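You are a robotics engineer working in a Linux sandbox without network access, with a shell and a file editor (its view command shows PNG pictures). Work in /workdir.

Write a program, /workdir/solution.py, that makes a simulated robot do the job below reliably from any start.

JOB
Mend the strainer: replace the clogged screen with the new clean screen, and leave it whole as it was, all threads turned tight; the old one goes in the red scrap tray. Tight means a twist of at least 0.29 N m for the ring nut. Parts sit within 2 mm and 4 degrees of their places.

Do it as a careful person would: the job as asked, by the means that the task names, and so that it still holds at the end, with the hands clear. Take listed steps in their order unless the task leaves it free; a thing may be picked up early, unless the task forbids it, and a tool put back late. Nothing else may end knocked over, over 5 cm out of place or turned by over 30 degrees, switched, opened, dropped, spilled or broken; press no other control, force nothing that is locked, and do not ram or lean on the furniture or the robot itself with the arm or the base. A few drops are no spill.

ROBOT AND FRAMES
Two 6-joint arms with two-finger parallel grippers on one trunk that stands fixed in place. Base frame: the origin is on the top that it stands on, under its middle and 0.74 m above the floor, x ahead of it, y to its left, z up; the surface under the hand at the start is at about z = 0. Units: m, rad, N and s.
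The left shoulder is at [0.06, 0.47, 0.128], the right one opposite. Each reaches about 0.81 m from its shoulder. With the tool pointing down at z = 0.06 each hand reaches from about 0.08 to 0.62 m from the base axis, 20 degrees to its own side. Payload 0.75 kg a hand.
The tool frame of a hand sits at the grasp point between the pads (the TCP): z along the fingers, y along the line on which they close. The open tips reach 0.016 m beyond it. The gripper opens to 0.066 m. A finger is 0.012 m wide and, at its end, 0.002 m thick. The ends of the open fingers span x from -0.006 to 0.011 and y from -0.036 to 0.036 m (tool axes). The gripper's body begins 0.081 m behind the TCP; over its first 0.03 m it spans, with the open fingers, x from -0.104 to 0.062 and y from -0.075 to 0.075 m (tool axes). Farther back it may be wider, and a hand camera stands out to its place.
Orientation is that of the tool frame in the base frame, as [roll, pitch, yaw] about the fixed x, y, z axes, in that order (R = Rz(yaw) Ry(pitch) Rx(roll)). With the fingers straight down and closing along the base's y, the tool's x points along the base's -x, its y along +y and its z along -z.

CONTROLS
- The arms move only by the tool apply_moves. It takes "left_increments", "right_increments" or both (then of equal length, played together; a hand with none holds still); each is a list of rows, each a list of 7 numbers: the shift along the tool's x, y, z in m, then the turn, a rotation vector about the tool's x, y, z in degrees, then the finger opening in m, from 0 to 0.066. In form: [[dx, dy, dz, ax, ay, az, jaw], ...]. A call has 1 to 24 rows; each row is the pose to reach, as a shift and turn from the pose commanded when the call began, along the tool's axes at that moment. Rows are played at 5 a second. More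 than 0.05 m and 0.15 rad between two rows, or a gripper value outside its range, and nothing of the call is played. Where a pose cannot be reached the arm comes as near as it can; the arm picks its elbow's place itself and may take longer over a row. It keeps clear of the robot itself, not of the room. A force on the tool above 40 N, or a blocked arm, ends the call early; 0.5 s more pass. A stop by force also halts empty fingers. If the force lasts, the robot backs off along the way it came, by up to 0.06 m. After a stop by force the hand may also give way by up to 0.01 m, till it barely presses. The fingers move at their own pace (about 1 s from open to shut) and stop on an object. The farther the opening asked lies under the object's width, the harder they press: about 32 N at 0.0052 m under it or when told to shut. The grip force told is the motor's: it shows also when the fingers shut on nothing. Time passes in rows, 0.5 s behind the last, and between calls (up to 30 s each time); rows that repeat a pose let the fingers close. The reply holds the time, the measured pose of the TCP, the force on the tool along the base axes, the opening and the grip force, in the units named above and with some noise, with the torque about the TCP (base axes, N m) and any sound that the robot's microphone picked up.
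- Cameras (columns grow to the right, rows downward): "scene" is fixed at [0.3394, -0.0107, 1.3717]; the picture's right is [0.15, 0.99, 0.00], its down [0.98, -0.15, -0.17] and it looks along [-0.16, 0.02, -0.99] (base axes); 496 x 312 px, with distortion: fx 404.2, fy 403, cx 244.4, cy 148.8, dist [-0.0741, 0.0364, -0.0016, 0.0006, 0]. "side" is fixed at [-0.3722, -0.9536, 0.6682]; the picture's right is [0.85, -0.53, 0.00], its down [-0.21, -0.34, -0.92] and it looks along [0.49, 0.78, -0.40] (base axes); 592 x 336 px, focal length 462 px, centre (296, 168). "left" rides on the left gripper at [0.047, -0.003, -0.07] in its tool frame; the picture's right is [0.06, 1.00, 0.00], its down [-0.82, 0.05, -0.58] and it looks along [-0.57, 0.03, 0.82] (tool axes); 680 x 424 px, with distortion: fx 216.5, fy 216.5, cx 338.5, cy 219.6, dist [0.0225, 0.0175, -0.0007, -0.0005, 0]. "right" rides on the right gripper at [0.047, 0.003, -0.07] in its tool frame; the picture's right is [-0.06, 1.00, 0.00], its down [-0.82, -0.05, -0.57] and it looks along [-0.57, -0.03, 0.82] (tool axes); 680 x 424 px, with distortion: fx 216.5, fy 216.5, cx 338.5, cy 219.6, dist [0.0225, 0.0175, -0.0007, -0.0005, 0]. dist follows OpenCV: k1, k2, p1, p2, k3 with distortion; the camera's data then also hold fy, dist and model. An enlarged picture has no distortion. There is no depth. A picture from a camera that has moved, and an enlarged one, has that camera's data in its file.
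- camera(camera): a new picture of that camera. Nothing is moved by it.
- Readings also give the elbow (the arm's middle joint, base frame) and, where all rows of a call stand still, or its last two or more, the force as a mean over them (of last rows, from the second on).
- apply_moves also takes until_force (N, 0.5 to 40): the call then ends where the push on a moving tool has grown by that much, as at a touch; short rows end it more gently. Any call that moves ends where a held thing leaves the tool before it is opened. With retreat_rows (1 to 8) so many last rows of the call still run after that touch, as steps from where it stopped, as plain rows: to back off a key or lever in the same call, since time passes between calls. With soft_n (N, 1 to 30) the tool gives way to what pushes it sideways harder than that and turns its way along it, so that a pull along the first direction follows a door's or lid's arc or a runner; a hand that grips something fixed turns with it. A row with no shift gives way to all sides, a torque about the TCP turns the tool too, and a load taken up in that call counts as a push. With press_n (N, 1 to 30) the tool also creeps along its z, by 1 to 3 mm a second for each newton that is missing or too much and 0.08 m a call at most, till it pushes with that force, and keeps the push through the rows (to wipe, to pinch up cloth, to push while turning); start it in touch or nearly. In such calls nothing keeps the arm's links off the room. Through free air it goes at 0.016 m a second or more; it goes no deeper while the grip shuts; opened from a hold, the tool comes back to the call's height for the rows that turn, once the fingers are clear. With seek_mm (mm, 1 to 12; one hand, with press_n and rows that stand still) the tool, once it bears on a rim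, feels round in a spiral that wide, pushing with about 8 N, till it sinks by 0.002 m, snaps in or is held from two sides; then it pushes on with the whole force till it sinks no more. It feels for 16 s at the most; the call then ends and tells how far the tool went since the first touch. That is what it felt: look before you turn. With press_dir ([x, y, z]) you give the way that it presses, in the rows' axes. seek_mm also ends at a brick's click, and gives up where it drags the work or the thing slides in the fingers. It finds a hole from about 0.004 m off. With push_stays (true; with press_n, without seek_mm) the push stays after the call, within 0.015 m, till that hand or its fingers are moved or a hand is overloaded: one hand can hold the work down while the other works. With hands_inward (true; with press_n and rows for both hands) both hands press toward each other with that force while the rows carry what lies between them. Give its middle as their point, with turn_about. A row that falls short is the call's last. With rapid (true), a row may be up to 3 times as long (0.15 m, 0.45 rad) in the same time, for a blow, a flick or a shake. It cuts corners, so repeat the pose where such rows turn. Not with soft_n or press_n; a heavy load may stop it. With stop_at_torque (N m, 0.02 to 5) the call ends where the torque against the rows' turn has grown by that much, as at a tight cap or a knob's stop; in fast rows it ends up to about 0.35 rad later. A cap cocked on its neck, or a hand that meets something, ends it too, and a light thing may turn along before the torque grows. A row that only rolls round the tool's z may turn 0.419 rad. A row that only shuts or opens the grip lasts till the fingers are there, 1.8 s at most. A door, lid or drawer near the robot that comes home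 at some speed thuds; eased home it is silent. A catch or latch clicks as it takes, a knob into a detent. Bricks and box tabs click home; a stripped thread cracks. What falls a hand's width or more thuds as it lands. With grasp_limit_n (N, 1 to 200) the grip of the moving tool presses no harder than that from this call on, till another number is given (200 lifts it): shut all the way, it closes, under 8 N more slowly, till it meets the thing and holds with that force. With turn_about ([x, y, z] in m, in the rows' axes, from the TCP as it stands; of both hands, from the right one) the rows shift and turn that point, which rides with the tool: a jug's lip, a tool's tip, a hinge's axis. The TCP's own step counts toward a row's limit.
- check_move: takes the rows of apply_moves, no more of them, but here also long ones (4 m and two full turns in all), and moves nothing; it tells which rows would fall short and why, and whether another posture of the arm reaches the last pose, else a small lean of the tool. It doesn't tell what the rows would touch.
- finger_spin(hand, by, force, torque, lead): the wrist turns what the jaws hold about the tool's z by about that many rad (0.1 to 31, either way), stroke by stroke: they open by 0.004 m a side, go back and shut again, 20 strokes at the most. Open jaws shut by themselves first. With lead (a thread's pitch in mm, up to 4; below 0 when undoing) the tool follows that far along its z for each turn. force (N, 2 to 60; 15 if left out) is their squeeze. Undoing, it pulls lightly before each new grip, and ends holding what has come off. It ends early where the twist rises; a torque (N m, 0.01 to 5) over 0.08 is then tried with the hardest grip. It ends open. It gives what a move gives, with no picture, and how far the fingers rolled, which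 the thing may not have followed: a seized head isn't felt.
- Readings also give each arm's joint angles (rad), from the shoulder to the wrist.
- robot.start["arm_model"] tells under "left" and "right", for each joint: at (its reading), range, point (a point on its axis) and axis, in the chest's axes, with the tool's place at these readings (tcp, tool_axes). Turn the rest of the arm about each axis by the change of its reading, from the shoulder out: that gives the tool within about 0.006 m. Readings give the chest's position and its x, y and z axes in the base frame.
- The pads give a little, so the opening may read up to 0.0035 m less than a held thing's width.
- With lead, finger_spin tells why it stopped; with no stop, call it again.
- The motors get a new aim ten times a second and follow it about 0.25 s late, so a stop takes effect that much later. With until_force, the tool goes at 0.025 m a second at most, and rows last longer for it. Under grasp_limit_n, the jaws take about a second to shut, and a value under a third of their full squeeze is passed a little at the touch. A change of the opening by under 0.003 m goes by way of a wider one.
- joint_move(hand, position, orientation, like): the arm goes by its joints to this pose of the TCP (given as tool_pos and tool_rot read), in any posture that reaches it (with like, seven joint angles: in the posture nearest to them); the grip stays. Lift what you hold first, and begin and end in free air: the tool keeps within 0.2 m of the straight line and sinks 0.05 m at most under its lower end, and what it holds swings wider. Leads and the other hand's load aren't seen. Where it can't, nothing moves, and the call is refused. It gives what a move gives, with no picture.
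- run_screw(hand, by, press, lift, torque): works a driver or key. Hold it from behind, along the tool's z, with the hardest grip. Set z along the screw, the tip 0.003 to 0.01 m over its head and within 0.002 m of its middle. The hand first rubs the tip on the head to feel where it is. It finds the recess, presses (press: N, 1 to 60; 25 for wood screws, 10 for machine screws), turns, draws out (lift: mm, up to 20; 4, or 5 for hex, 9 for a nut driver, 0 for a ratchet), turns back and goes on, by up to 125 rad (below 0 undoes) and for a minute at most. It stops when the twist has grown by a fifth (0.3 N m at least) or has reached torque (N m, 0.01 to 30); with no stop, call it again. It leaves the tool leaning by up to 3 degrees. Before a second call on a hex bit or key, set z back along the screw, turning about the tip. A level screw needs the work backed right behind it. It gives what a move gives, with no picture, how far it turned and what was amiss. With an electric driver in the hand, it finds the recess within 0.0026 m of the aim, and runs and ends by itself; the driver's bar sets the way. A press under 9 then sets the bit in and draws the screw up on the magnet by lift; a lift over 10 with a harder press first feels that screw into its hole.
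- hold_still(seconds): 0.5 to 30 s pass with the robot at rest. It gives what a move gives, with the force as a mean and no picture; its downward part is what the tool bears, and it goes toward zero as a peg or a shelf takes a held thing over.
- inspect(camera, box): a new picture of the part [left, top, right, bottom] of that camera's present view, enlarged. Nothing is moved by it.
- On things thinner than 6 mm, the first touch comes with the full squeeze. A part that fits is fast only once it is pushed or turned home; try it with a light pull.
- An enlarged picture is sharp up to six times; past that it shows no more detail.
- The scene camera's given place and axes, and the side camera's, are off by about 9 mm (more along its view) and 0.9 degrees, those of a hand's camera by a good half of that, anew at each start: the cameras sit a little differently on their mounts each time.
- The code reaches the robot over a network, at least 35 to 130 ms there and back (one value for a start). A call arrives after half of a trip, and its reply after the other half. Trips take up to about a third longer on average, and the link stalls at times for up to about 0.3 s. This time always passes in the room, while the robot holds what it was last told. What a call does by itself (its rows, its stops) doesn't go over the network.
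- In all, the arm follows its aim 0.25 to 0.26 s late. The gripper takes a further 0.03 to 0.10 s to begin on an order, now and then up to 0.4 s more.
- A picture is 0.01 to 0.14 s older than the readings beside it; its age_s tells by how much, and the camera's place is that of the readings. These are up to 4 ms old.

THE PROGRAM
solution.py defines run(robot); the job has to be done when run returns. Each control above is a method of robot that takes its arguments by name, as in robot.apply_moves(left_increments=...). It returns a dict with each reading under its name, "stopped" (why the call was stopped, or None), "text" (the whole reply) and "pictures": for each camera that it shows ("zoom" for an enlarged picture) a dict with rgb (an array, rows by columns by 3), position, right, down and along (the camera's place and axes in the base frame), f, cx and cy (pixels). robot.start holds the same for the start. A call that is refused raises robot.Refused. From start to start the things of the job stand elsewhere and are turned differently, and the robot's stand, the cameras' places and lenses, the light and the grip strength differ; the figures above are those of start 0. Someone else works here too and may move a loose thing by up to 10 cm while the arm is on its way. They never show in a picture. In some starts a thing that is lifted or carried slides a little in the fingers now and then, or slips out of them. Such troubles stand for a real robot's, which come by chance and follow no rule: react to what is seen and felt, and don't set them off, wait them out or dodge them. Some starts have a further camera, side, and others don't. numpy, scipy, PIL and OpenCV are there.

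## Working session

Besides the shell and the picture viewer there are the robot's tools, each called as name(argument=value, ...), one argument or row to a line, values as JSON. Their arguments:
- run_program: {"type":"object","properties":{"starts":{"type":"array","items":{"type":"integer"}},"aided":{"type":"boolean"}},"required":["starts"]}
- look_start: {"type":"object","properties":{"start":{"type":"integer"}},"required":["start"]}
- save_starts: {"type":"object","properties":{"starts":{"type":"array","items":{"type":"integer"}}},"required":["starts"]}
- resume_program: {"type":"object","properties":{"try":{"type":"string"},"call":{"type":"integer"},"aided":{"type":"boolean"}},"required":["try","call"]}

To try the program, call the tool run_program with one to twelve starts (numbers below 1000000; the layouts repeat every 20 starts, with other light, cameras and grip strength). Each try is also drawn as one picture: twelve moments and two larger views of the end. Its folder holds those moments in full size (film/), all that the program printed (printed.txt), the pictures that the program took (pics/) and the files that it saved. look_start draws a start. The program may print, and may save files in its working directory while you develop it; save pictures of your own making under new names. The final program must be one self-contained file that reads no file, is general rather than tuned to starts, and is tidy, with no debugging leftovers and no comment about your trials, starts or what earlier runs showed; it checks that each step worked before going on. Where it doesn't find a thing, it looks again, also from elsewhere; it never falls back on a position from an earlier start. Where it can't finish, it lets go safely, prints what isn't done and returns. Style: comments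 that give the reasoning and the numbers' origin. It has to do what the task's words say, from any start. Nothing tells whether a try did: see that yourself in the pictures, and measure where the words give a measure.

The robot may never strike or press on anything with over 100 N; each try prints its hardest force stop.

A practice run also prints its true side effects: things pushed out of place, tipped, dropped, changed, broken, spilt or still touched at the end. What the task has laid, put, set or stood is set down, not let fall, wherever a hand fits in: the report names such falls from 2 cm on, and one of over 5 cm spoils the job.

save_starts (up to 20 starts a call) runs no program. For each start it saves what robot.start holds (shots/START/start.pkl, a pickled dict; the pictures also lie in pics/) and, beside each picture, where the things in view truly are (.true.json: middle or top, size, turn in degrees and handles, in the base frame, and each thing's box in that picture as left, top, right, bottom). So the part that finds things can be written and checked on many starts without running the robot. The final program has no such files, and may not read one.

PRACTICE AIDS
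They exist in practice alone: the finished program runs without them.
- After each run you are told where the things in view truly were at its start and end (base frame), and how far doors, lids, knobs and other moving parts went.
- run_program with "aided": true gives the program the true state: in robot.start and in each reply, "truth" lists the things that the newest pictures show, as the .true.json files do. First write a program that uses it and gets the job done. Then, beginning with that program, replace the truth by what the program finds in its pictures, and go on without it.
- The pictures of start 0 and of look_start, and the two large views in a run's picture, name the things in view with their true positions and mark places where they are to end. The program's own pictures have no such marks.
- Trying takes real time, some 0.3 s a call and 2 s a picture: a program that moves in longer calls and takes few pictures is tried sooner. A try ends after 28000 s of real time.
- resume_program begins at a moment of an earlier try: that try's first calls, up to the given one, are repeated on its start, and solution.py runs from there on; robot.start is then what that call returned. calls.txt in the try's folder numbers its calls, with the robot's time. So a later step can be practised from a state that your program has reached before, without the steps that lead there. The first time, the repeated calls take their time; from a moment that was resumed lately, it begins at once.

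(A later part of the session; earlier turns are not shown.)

View /workdir/v/m.png

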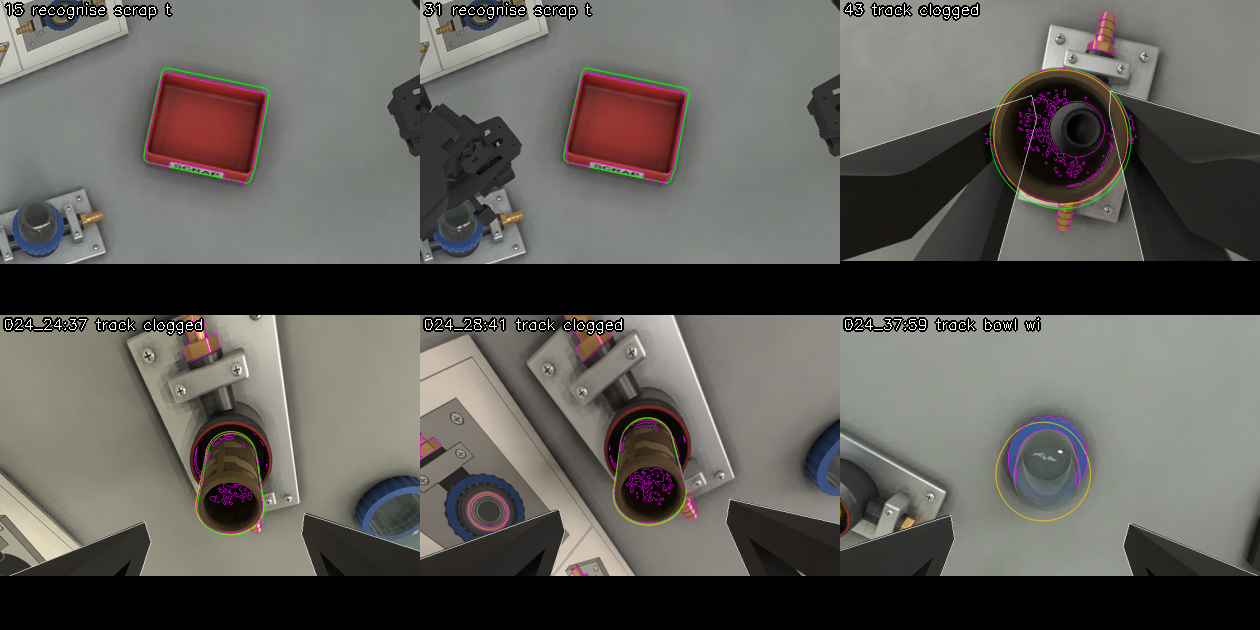

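```bash
cd /workdir && wc -l src/*.py dev.py && cat build.sh && ls runs | tail -12
```

```text
  197 src/a_geometry.py
  157 src/b_a_plate.py
  220 src/b_b_parts.py
  287 src/c_arm.py
   83 src/c_room.py
  258 src/d_a_place.py
  203 src/d_b_carry.py
  290 src/d_c_job.py
  101 dev.py
 1796 total
#!/bin/bash
cd /workdir; cat $(ls src/[a-d]_*.py | LC_ALL=C sort) "$@" > solution.py; python3 -c "import ast;ast.parse(open('solution.py').read())"
022_start28
022_start29
023_start23
023_start24
024_start24
024_start25
024_start28
024_start30
024_start31
024_start32
024_start37
024_start38
```

```bash
cd /workdir && cat src/a_geometry.py src/b_a_plate.py
```

```text
from functools import cached_property
from itertools import product

import cv2
import numpy as np
from scipy import ndimage
from scipy.optimize import least_squares
from scipy.spatial.transform import Rotation

MM = 0.001
DEG = np.pi / 180
UP = np.array([0.0, 0.0, 1.0])
FINGERS_DOWN = np.diag([-1.0, 1.0, -1.0])


class Failed(Exception):
    """A step that could not be done; the text says what is missing."""


class Mishap(Failed):
    """A slip, a bump or a miss, after which the step is worth another go."""


# ---------------------------------------------------------------- geometry

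def rotation(vector):
    return cv2.Rodrigues(np.asarray(vector, float))[0]


def rotation_vector(matrix):
    return Rotation.from_matrix(matrix).as_rotvec()


def frame(position=(0, 0, 0), axes=np.eye(3)):
    """A pose as a 4 x 4 matrix."""
    pose = np.eye(4)
    pose[:3, :3], pose[:3, 3] = axes, position
    return pose


def inverse(pose):
    return frame(-pose[:3, :3].T @ pose[:3, 3], pose[:3, :3].T)


def apply(pose, points):
    return np.asarray(points, float) @ pose[:3, :3].T + pose[:3, 3]


def nudged(pose, change):
    """The pose shifted by change[:3] and turned about its own origin by change[3:], in outer axes."""
    return frame(pose[:3, 3] + change[:3], rotation(change[3:]) @ pose[:3, :3])


def difference(goal, pose):
    """The change that nudges pose into goal."""
    return np.r_[goal[:3, 3] - pose[:3, 3], rotation_vector(goal[:3, :3] @ pose[:3, :3].T)]


def raised(pose, height):
    return frame(pose[:3, 3] + height * UP, pose[:3, :3])


def at_height(pose, z):
    return raised(pose, z - pose[2, 3])


def downward(place, z, yaw, pitch=0.0):
    """A tool pose with the fingers down. The camera looks toward the heading yaw; pitch tips the fingers that way."""
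    return frame([place[0], place[1], z], rotation(yaw * UP) @ rotation([0, -pitch, 0]) @ FINGERS_DOWN)


def upright(place, z, yaw=0.0):
    return frame([place[0], place[1], z], rotation(yaw * UP))


def tipped(pose, angle):
    """The pose turned about its own y axis."""
    return pose @ frame(axes=rotation([0, angle, 0]))


def spun(pose, angle):
    """The pose turned on the spot about the vertical."""
    return nudged(pose, np.r_[0, 0, 0, angle * UP])


def lean(pose):
    """The angle between the pose's z axis and the vertical, whichever end is up."""
    return np.arccos(min(1.0, abs(pose[2, 2])))


def apart(pose, other):
    return norm(pose[:2, 3] - other[:2, 3])


def around(pose, half, heights):
    """The corners of a box about this pose."""
    return apply(pose, [[x, y, z] for x in (-half[0], half[0]) for y in (-half[1], half[1]) for z in heights])


def heading(angle):
    return np.array([np.cos(angle), np.sin(angle)])


def wrapped(angle):
    return (angle + np.pi) % (2 * np.pi) - np.pi


def norm(vectors):
    return np.linalg.norm(vectors, axis=-1)


class View:
    """A picture, its lens and the camera's pose (x right, y down, z along)."""

    def __init__(self, picture, pose=None, bench_colour=None, fingers=()):
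        self.picture, self.bench_colour = picture, bench_colour
        self.fingers = fingers              # outlines of what the hand's own fingers cover, in pixels
        self.rgb = np.ascontiguousarray(picture["rgb"])
        self.size = np.array(self.rgb.shape[1::-1])
        self.focal = np.array([picture["f"], picture.get("fy", picture["f"])])
        self.centre = np.array([picture["cx"], picture["cy"]])
        self.dist = np.array(picture.get("dist", np.zeros(5)), float)
        if pose is None:
            u, _, vt = np.linalg.svd(np.column_stack([picture[k] for k in ("right", "down", "along")]))
            pose = frame(picture["position"], u @ vt)
        self.pose = pose
        self.eye = pose[:3, 3]

    def posed(self, pose):
        return View(self.picture, pose, self.bench_colour, self.fingers)

    def depth(self, points):
        return (np.asarray(points, float) - self.eye) @ self.pose[:3, 2]

    def scale(self, pose):
        """The size of a pixel (m) at the distance of this pose."""
        return self.depth(pose[:3, 3]) / self.focal[0]

    def project(self, points):
        local = (np.asarray(points, float) - self.eye) @ self.pose[:3, :3]
        depth = np.maximum(local[..., 2], 1e-3)
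        x, y = local[..., 0] / depth, local[..., 1] / depth
        if self.dist.any():
            k1, k2, p1, p2, k3 = self.dist
            r2 = np.minimum(x * x + y * y, 4.0)     # the lens formula holds only inside the picture
            k = 1 + r2 * (k1 + r2 * (k2 + r2 * k3))
            x, y = (x * k + 2 * p1 * x * y + p2 * (r2 + 2 * x * x),
                    y * k + 2 * p2 * x * y + p1 * (r2 + 2 * y * y))
        return np.stack([x, y], -1) * self.focal + self.centre

    def on_level(self, pixels, z):
        """Where the rays through these pixels meet the height z."""
        flat = ((np.asarray(pixels, float) - self.centre) / self.focal).reshape(-1, 1, 2)
        flat = cv2.undistortPoints(flat, np.eye(3), self.dist).reshape(-1, 2)
        rays = np.c_[flat, np.ones(len(flat))] @ self.pose[:3, :3].T
        points = self.eye + rays * ((z - self.eye[2]) / np.minimum(rays[:, 2:], -1e-3))
        return points.reshape(np.shape(pixels)[:-1] + (3,))

    def shows(self, pixels, margin=3):
        return np.all((pixels > margin) & (pixels < self.size - 1 - margin), axis=-1)

    def hides(self, pixels, outlines):
        """Which pixels lie outside the picture, behind a finger or within one of these outlines."""
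        covered = [any(cv2.pointPolygonTest(outline, (float(x), float(y)), True) > -3
                       for outline in (*self.fingers, *outlines)) for x, y in pixels]
        return np.array(covered) | ~self.shows(pixels)

    @cached_property
    def tints(self):
        """Lightness, redness and blueness as logarithms, all zero for the bench: free of the colour cast."""
        logs = np.log(cv2.GaussianBlur(self.rgb / self.bench_colour, (0, 0), 1) + 0.05).astype(np.float32)
        return logs.mean(2), logs[..., 0] - logs[..., 1], logs[..., 2] - logs[..., 1]

    def grey(self):
        return cv2.cvtColor(self.rgb, cv2.COLOR_RGB2GRAY).astype(np.float32)

    def flattened(self, image, plane, half, step):
        """The image redrawn on a square grid in the plane's x (rows) and y (columns)."""
        ticks = np.arange(-round(half / step), round(half / step) + 1) * step
        x, y = np.meshgrid(ticks, ticks, indexing="ij")
        pixels = self.project(apply(plane, np.stack([x, y, 0 * x], -1))).astype(np.float32)
        return cv2.remap(image, pixels[..., 0], pixels[..., 1], cv2.INTER_CUBIC,
                         borderMode=cv2.BORDER_REPLICATE), ticks


def sample(image, pixels):
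    """The image's values between pixels; any shape of pixels, one or more channels."""
    flat = np.asarray(pixels, np.float32).reshape(-1, 2)
    padded = np.resize(flat, (-(-len(flat) // 256) * 256, 2)).reshape(-1, 256, 2)
    values = cv2.remap(image, padded, None, cv2.INTER_LINEAR, borderMode=cv2.BORDER_REPLICATE)
    return values.reshape((-1,) + image.shape[2:])[:len(flat)].reshape(np.shape(pixels)[:-1] + image.shape[2:])


def peak_shift(before, peak, after):
    """Where a parabola through three samples peaks, from the middle one."""
    return 0.5 * (before - after) / np.minimum(before - 2 * peak + after, -1e-9)


# ---------------------------------------------------------------- the strainer's plate

# The eight cross-head screws in the plate's frame (origin on the bench under the strainer's axis,
# y along the pipe): four in the corners, four on the pipe clamps. Triangulated from many views.
SCREWS = np.array([[sx * x, sy * y, z] for x, y, z in ((32, 60, 11.3), (16, 42, 34.5))
                   for sx in (-1, 1) for sy in (-1, 1)]) * MM


def high_pass(image, step):
    return image - cv2.GaussianBlur(image, (0, 0), 1.2 * MM / step)


def cross_scores(flat, step, angles):
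    """How much each spot of a flattened picture looks like a screw's recess (4.2 x 0.7 mm slots)."""
    half, pad = int(2.8 * MM / step), 30
    fine = np.arange(-4 * half - 1.5, 4 * half + 2) * step / 4
    x, y = np.meshgrid(fine, fine, indexing="ij")
    flat, scores = high_pass(flat, step), []
    for angle in angles:
        a, b = abs(x * np.cos(angle) + y * np.sin(angle)), abs(y * np.cos(angle) - x * np.sin(angle))
        slots = ((np.maximum(a, b) < 2.1 * MM) & (np.minimum(a, b) < 0.35 * MM)).astype(np.float32)
        slots = cv2.resize(slots, None, fx=0.25, fy=0.25, interpolation=cv2.INTER_AREA)
        template = -cv2.GaussianBlur(np.pad(slots, pad), (0, 0), 0.25 * MM / step)
        scores.append(cv2.matchTemplate(flat, high_pass(template, step)[pad:-pad, pad:-pad],
                                        cv2.TM_CCOEFF_NORMED))
    return np.pad(np.max(scores, axis=0), half)


def search_plate(view, place):
    """The plate's pose as this view has it, searched within 6 cm of place at any turn; or None."""
    step, plane = 0.35 * MM, frame([place[0], place[1], SCREWS[0, 2]])
    flat, ticks = view.flattened(view.grey(), plane, 0.13, step)
    scores = cross_scores(flat, step, np.arange(0, 90, 15) * DEG)
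    peaks = np.argwhere((scores == ndimage.maximum_filter(scores, 11)) & (scores > 0.5))
    peaks = peaks[np.argsort(-scores[tuple(peaks.T)])][:30]
    if len(peaks) < 5:
        return None
    seen = (ticks[peaks] + place[:2]) @ [1, 1j]
    # Any two crosses may be two of the corner screws: that fixes place, turn and scale. The clamps'
    # screws stand higher, so on the corner screws' level they show pushed away from the camera.
    model, eye = SCREWS[:, :2] @ [1, 1j], view.eye[:2] @ [1, 1j]
    push = (view.eye[2] - SCREWS[0, 2]) / (view.eye[2] - SCREWS[:, 2])
    a, b = np.nonzero(~np.eye(len(seen), dtype=bool))
    best = (0.0,)
    for i, j in ((0, 1), (0, 2), (0, 3), (1, 2)):
        turn = (seen[a] - seen[b]) / (model[i] - model[j])
        centre = seen[a] - turn * model[i]
        shown = eye + (centre[:, None] + turn[:, None] * model - eye) * push
        gaps = abs(shown[:, :, None] - seen)
        votes = np.maximum(0, 1 - (gaps.min(2) / (5 * MM)) ** 2).sum(1)
        votes[(abs(abs(turn) - 1) > 0.17) | (abs(centre - place[:2] @ [1, 1j]) > 0.06)] = 0
        k = votes.argmax()
        if votes[k] > best[0]:
            best = (votes[k], gaps[k], centre[k], np.angle(turn[k]))
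    if best[0] < 3.8:
        return None
    _, gaps, centre, yaw = best
    found = gaps.min(1) < 5 * MM
    pixels = view.project(apply(plane, np.c_[ticks[peaks[gaps.argmin(1)]], np.zeros(8)]))[found]
    guess = frame([centre.real, centre.imag, 0], rotation(yaw * UP))
    spread = np.r_[[0.02] * 3, [6 * DEG] * 3]
    fit = least_squares(lambda x: np.r_[(view.project(apply(nudged(guess, x), SCREWS[found])) - pixels).ravel(),
                                        x / spread], np.zeros(6), x_scale=spread, loss="soft_l1")
    plate, count = refine_plate(view, nudged(guess, fit.x), spread)
    return plate if count >= 5 else None


def refine_plate(view, plate, spread, reach=3 * MM):
    """The plate's pose refitted to the screws found within reach, and how many of them agree.

    spread is how far the given pose may be off (m and rad); it settles what few screws leave open.
    """
    step, grey, numbers, pixels = 0.15 * MM, view.grey(), [], []
    for number, screw in enumerate(SCREWS):
        plane = plate @ frame(screw)
        if not view.shows(view.project(plane[:3, 3]), 12) or view.hides(view.project([plane[:3, 3]]), ())[0]:
            continue
        flat, ticks = view.flattened(grey, plane, reach + 2.8 * MM, step)
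        scores = cross_scores(flat, step, [0.0])
        i, j = np.unravel_index(scores.argmax(), scores.shape)
        if scores[i, j] > 0.57 and max(abs(ticks[[i, j]])) < reach - step:
            shift = peak_shift(*scores[i - 1:i + 2, j]), peak_shift(*scores[i, j - 1:j + 2])
            numbers.append(number)
            pixels.append(view.project(apply(plane, np.r_[ticks[[i, j]] + step * np.array(shift), 0])))
    numbers, pixels = np.array(numbers, int), np.array(pixels)
    while len(numbers) >= 2:
        def misses(x):
            return view.project(apply(nudged(plate, x), SCREWS[numbers])) - pixels
        fit = least_squares(lambda x: np.r_[misses(x).ravel() / 0.3, x / spread], np.zeros(6),
                            x_scale=spread, loss="soft_l1")
        miss = norm(misses(fit.x))
        if miss.max() < 1.2 and abs(fit.x / spread).max() < 4:
            return nudged(plate, fit.x), len(numbers)
        numbers, pixels = np.delete(numbers, miss.argmax()), np.delete(pixels, miss.argmax(), 0)
    return plate, 0


# ---------------------------------------------------------------- the fingers

def finger_edges(width, count):
    """Points on the three straight edges that outline each fingertip for the hand's camera.

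    In the tool's frame: the end, the far edge and the outer edge, fitted to pictures of the open
    fingers. The second result tells on which side of each edge the background lies.
    """
    edges = np.array([[[7.11, -0.10, 16.0], [0.11, -0.10, 16.09]],
                      [[-2.11, 0.10, 14.09], [-14.02, 3.46, -18.91]],
                      [[12.48, 10.96, -4.0], [9.00, 2.58, 14.0]]]) * MM + [0, width / 2, 0]
    edges = np.concatenate([edges * [1, -1, 1], edges])
    along = np.linspace(0, 1, count)[:, None]
    return edges[:, :1] * (1 - along) + edges[:, 1:] * along, np.repeat([1, -1], 3)


def finger_outlines(view, width):
    """What each finger covers in a picture posed in the tool's frame: the wedge between its edges."""
    wedge = np.array([[8.6, 0, 16], [-1.4, 0, 16], [-22, 5.5, -41], [17.7, 23.5, -31], [5, 60, -40]]) * MM
    return [cv2.convexHull(view.project((wedge + [0, width / 2, 0]) * [1, side, 1]).astype(np.float32))
            for side in (-1, 1)]


def fit_mount(view, width):
    """The camera's true pose in the tool's frame, from the dark fingers' outline; or None."""
    def outline(pose, count):
        points, sides = finger_edges(width, count)
        pixels = view.posed(pose).project(points)
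        run = pixels[:, -1] - pixels[:, 0]
        normals = run[:, ::-1] * [1, -1] * (sides / norm(run))[:, None]
        return points, pixels, normals[:, None]

    # The mount is off by up to 15 mm: try every shift for "brighter outside than inside".
    light = cv2.GaussianBlur(np.log(view.rgb.max(2).astype(np.float32) + 8), (0, 0), 2)
    points, _, normals = outline(view.pose, 6)
    ticks = np.arange(-20, 21) * MM
    shifts = np.stack(np.meshgrid(ticks, ticks, ticks[::2]), -1).reshape(-1, 3)
    pixels = view.project(points - shifts[:, None, None])
    contrast = sample(light, pixels + 5 * normals) - sample(light, pixels - 5 * normals)
    change = np.r_[shifts[np.clip(contrast, -0.4, 0.4).mean((1, 2)).argmax()], 0, 0, 0]

    grey, spread = view.grey(), np.r_[[10 * MM] * 3, [0.3 * DEG] * 3]
    for reach in (12, 4, 3):
        _, pixels, normals = outline(nudged(view.pose, change), 14)
        steps = np.arange(-reach, reach + 0.1, 0.25)
        slope = ndimage.gaussian_filter1d(sample(grey, pixels[:, :, None] + steps[:, None] * normals[:, None]),
                                          4, order=1)
        seen = pixels + steps[slope.argmax(2)][..., None] * normals
        clear = (slope.max(2) > 0.4) & view.shows(seen)

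        def misses(x):
            _, lines, across = outline(nudged(view.pose, x), 2)
            return ((seen - lines[:, :1]) * across).sum(2)[clear]
        change = least_squares(lambda x: np.r_[misses(x) / 0.5, x / spread], change, x_scale=spread,
                               loss="cauchy").x
    good = np.zeros_like(clear)
    good[clear] = abs(misses(change)) < 0.8
    return nudged(view.pose, change) if good.mean() > 0.7 and good.mean(1).min() > 0.25 else None
```

```bash
cd /workdir && cat src/b_b_parts.py
```

```text
# ---------------------------------------------------------------- the bench and the loose things

DIRECTIONS = heading(np.arange(48) * 7.5 * DEG)


def near_bench(view):
    """The pixels of the stretch of bench just in front of the robot, which is mostly bare."""
    x, y = np.meshgrid(np.arange(-0.1, 0.22, 0.005), np.arange(-0.33, 0.33, 0.005))
    pixels = view.project(np.stack([x, y, 0 * x], -1))
    return pixels[view.shows(pixels)].round().astype(int)


def bench_colour(view):
    """The bench's colour to this camera. Most of a picture is grey or white, which tells the cast."""
    logs = np.log(cv2.GaussianBlur(view.rgb, (0, 0), 1) + 1.0)
    bright, hues = logs.mean(2) > np.log(60), logs - logs.mean(2, keepdims=True)
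    plain = bright & (norm(hues - np.median(hues[bright], axis=0)) < 0.07)
    columns, rows = near_bench(view).T
    samples = view.rgb[rows, columns][plain[rows, columns]]
    return np.median(samples if len(samples) > 30 else view.rgb[plain], axis=0) + 1.0


def bare_bench(view):
    """A mask of the bench: the smooth, colourless area that runs on from the robot's foot."""
    light, red, blue = view.tints
    slope = np.hypot(cv2.Sobel(light, -1, 1, 0), cv2.Sobel(light, -1, 0, 1)) / 8
    plain = (slope < 0.02) & (abs(red) < 0.08) & (abs(blue) < 0.1) & (light > -0.55) & (light < 0.4)
    count, labels = cv2.connectedComponents(cv2.erode(plain.astype(np.uint8), np.ones((3, 3))), connectivity=4)
    columns, rows = near_bench(view).T
    votes = np.bincount(labels[rows, columns], minlength=count)
    votes[0] = 0
    return (votes > max(100, 0.2 * votes.max()))[labels].astype(np.float32)


# How strongly each pixel has a thing's colour; 1 is about halfway from grey to the full colour.
def yellow(view):
    _, red, blue = view.tints
    return -blue / 0.55 * (abs(red) < 0.02 - 0.38 * blue)     # its red is 0.1 to 0.3 of this; brass has 0.5


def brown(view):
    light, red, blue = view.tints
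    mirrored = 0.22 * ((scarlet(view) > 1).mean() > 0.1)     # in the tray it takes on some of its red
    hue = (red > 0.1 * blue) & (red < mirrored - 1.3 * blue)
    return (red - blue) / 0.27 * (hue & (blue < -0.1) & (blue > -0.75) & (light < -0.05))


def royal_blue(view):
    _, red, blue = view.tints
    return blue / 0.26 * (red < -0.3 * blue)


def scarlet(view):
    _, red, blue = view.tints
    return red / 0.6 * (blue > -0.4 * red)


def prism(radius, low, high, stretch=(0, 0)):
    """Points on the two rims of a cylinder; stretched, of a box with rounded corners."""
    ring = heading((np.arange(60) + 0.5) * 6 * DEG).T
    return np.vstack([np.c_[radius * ring + np.sign(ring) * stretch, np.full(60, z)] for z in (low, high)]) * MM


class Thing:
    """A loose thing, known by its colour and by the points that span its outline about its middle."""

    def __init__(self, name, colour, points, width=None, grip=0.0, core=None, thin=False):
        self.name, self.colour, self.points = name, colour, points
        self.thin = thin            # the colour lies on thin rims, which show faintly and in pieces
        self.radius, self.half = norm(points[:, :2]).max(), points[:, 2].max()
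        self.width = width          # what the jaws read on it
        self.grip = grip            # how far above the middle it is gripped
        self.core = core            # points that span a part of it which hides some of the outline
        self.top = self.half if core is None else core[:, 2].max()

    def rests(self, place, floor=0.0):
        """The ways it can rest at place, leaving aside its turn about the vertical."""
        poses = [upright(place, floor + self.half)]
        if self.half > self.radius:
            poses += [tipped(upright(place, floor + self.radius), angle * DEG) for angle in (-90, 90)]
        return poses


# Sizes as measured on the parts. The clear bowl is hard to see, so it goes by the blue nut that
# hangs on its flange: the two are carried together as the cover, gripped 14 mm under the bowl's top.
CLEAN = Thing("clean screen", yellow, prism(16, -28, 28), width=31 * MM, grip=6 * MM, thin=True)
CLOGGED = Thing("clogged screen", brown, prism(16, -28, 28), width=31 * MM, grip=6 * MM)
COVER = Thing("bowl with its nut", royal_blue, prism(29.4, -8, 9), width=43 * MM, grip=40 * MM,
              core=prism(23, 9, 54))
TRAY = Thing("scrap tray", scarlet, prism(7, -17.5, 17.5, stretch=(58, 48)))

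# How far a pose may be off in a fit (m and rad): for a thing that rests somewhere on the bench, one
# that leans on something, one that was just seen, and one in the fingers (tool axes): as gripped,
# pivoted about the closing axis by a touch, or slid down.
RESTING = np.r_[0.05, 0.05, 2 * MM, 0.7 * DEG, 0.7 * DEG, 1.0]
LEANING = np.r_[0.05, 0.05, 0.02, 0.4, 0.4, 0.4]
STAYING = np.r_[8 * MM, 8 * MM, 2.5 * MM, 1 * DEG, 1 * DEG, 0.2]
IN_HAND = np.r_[2 * MM, 1 * MM, 5 * MM, 1 * DEG, 1 * DEG, 1 * DEG]
PIVOTED = np.r_[1.5 * MM, 1 * MM, 5 * MM, 1.5 * DEG, 10 * DEG, 1 * DEG]
SLID = np.r_[5 * MM, 1 * MM, 8 * MM, 1.5 * DEG, 4 * DEG, 1 * DEG]
MISFIT = 0.5        # the badness from which a fit is rejected; a clear view gives under 0.15


def patches(view, thing, least, gap):
    """The outer points of each patch of the thing's colour, largest first; gap pixels are bridged."""
    mask = cv2.morphologyEx((thing.colour(view) > least).astype(np.uint8), cv2.MORPH_OPEN, np.ones((2, 2)))
    count, labels = cv2.connectedComponents(cv2.dilate(mask, np.ones((gap, gap))))
    labels *= mask
    areas = np.bincount(labels.ravel(), minlength=count)
    return [cv2.convexHull(np.argwhere(labels == k)[:, ::-1].astype(np.float32))[:, 0]
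            for k in 1 + np.argsort(-areas[1:])[:20] if areas[k] >= 6]


def candidates(view, thing):
    """Places in a whole picture where the thing may be, best first.

    The leaflet shows the same parts in print, so a patch counts by how much bench lies around it.
    """
    bench, found = bare_bench(view), []
    for hull in patches(view, thing, 0.55, 5):
        middle, reach = cv2.minEnclosingCircle(hull)
        place = view.on_level(middle, 0.035)
        size = reach * view.scale(frame(place)) / np.hypot(thing.radius, thing.half)
        pixels = view.project(place * [1, 1, 0] + np.c_[DIRECTIONS.T, np.zeros(48)] * (thing.radius + 0.05))
        share = (sample(bench, pixels) * view.shows(pixels)).mean()
        if 0.25 < size < 1.8 and share > 0.08 and norm(place[:2] - [0.15, 0]) < 0.55:
            found.append((share * min(size, 0.7), place[:2]))
    return [place for _, place in sorted(found, key=lambda entry: -entry[0])]


def silhouette(view, points):
    return cv2.convexHull(np.clip(view.project(points), -5000, 5000).astype(np.float32))


def fit_outline(view, hull, thing, pose, spread, pivot=None):
    """The pose at which the thing spans this convex outline, and how badly it does (0 to 1).

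    The outline is compared by how far it extends in each of 48 directions, which needs no
    matching of points. Directions that end at a hidden point are left out. spread tells how far
    the pose may be off in the axes of pivot (m and rad), by default about the thing's own middle.
    """
    pivot = frame(pose[:3, 3]) if pivot is None else pivot
    local = inverse(pivot) @ pose

    def placed(x):
        return pivot @ frame(x[:3], rotation(x[3:])) @ local

    def misses(x):
        return ((view.project(apply(placed(x), thing.points)) @ DIRECTIONS).max(0) - seen)[usable] * scale / tolerance
    seen, scale = (hull @ DIRECTIONS).max(0) + 0.5, view.scale(pose)
    fine, change = max(0.5 * MM, 0.025 * thing.radius, 1.2 * scale), np.zeros(6)
    for tolerance in (16 * fine, 4 * fine, fine):
        pixels = view.project(apply(placed(change), thing.points))
        cores = [] if thing.core is None else [silhouette(view, apply(placed(change), thing.core))]
        usable = ~view.hides(pixels[(pixels @ DIRECTIONS).argmax(0)], cores)
        # Neighbouring directions share their errors, so each counts half.
        change = least_squares(lambda x: np.r_[np.arctan(misses(x)) * tolerance / fine / 2, x / spread], change,
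                               x_scale=spread, max_nfev=25).x
    if usable.sum() < 14 or abs(change / spread).max() > 6:
        return pose, 1.0
    return placed(change), np.minimum(misses(change) ** 2 / 4, 1).mean() + 0.01 * norm(change / spread)


def fit_near(view, thing, pose, spread, reach, pivot=None):
    """Like fit_outline, for what has the thing's colour within reach (m) of the given pose."""
    scale, strength = view.scale(pose), thing.colour(view)
    edge = np.clip(cv2.dilate(strength, np.ones((9, 9))) / 2, 0.7, 1) if thing.thin else 1
    coloured, least = (strength > edge).astype(np.uint8), 0.005 if thing.thin else 0.04
    for finger in view.fingers:         # they mirror the colours of what they hold
        cv2.fillConvexPoly(coloured, finger.astype(np.int32), 0)
    seen = pose
    for margin in (reach, 2.5 * MM):
        outline = silhouette(view, apply(seen, thing.points)).astype(np.int32)
        near = cv2.fillConvexPoly(np.zeros_like(coloured), outline, 1)
        cv2.polylines(near, [outline], True, 1, int(np.clip(2 * margin / scale, 1, 1000)))
        _, labels, stats, _ = cv2.connectedComponentsWithStats(coloured * near)
        areas = np.r_[0, stats[1:, cv2.CC_STAT_AREA]]
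        if areas.max() * scale ** 2 < (8 * MM) ** 2:
            return pose, 1.0
        hull = cv2.convexHull(np.argwhere((areas > least * areas.max())[labels])[:, ::-1].astype(np.float32))[:, 0]
        seen, badness = fit_outline(view, hull, thing, pose, spread, pivot)
    return seen, badness


def track(view, thing, pose, spread, reach):
    """The pose of a thing that is within reach of the given one, or None if it does not show there."""
    seen, badness = fit_near(view, thing, pose, spread, reach)
    return seen if badness < MISFIT else None


def overlap(view, thing, pose, hidden):
    """How well the thing's colour fills its outline at pose (0 to 1), but for these hidden outlines."""
    def filled(outlines):
        mask = np.zeros(view.rgb.shape[:2], np.uint8)
        for outline in outlines:
            cv2.fillConvexPoly(mask, outline.astype(np.int32), 1)
        return mask > 0
    visible, coloured = ~filled([*view.fingers, *hidden]), thing.colour(view) > 1
    expected = filled([silhouette(view, apply(pose, thing.points))])
    return (visible & coloured & expected).sum() / max(1, (visible & (coloured | expected)).sum())


def recognise(view, thing, near, floor=0.0, leaning=False):
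    """The pose of the thing if this picture shows it near that place, else None.

    It rests at the height floor, or with leaning lies at any slant about there.
    """
    fits, spread = [], LEANING if leaning else RESTING
    for hull in patches(view, thing, 1.0, 7)[:5]:
        middle, reach = cv2.minEnclosingCircle(hull)
        place = view.on_level(middle, floor + thing.half)
        if 0.6 < reach * view.scale(frame(place)) / thing.radius < 3.2 and norm(place[:2] - near) < 0.06:
            poses = thing.rests(place, floor)[:2]
            if leaning:
                poses = [tipped(poses[0], angle * DEG) for angle in (0, -30, 30, -65, 65)]
            fits += [fit_outline(view, hull, thing, spun(pose, yaw * DEG), spread)
                     for pose in poses for yaw in ((0, 45, 90, 135) if lean(pose) or thing is TRAY else (0,))]
    return track(view, thing, min(fits, key=lambda fit: fit[1])[0], spread, 5 * MM) if fits else None
```

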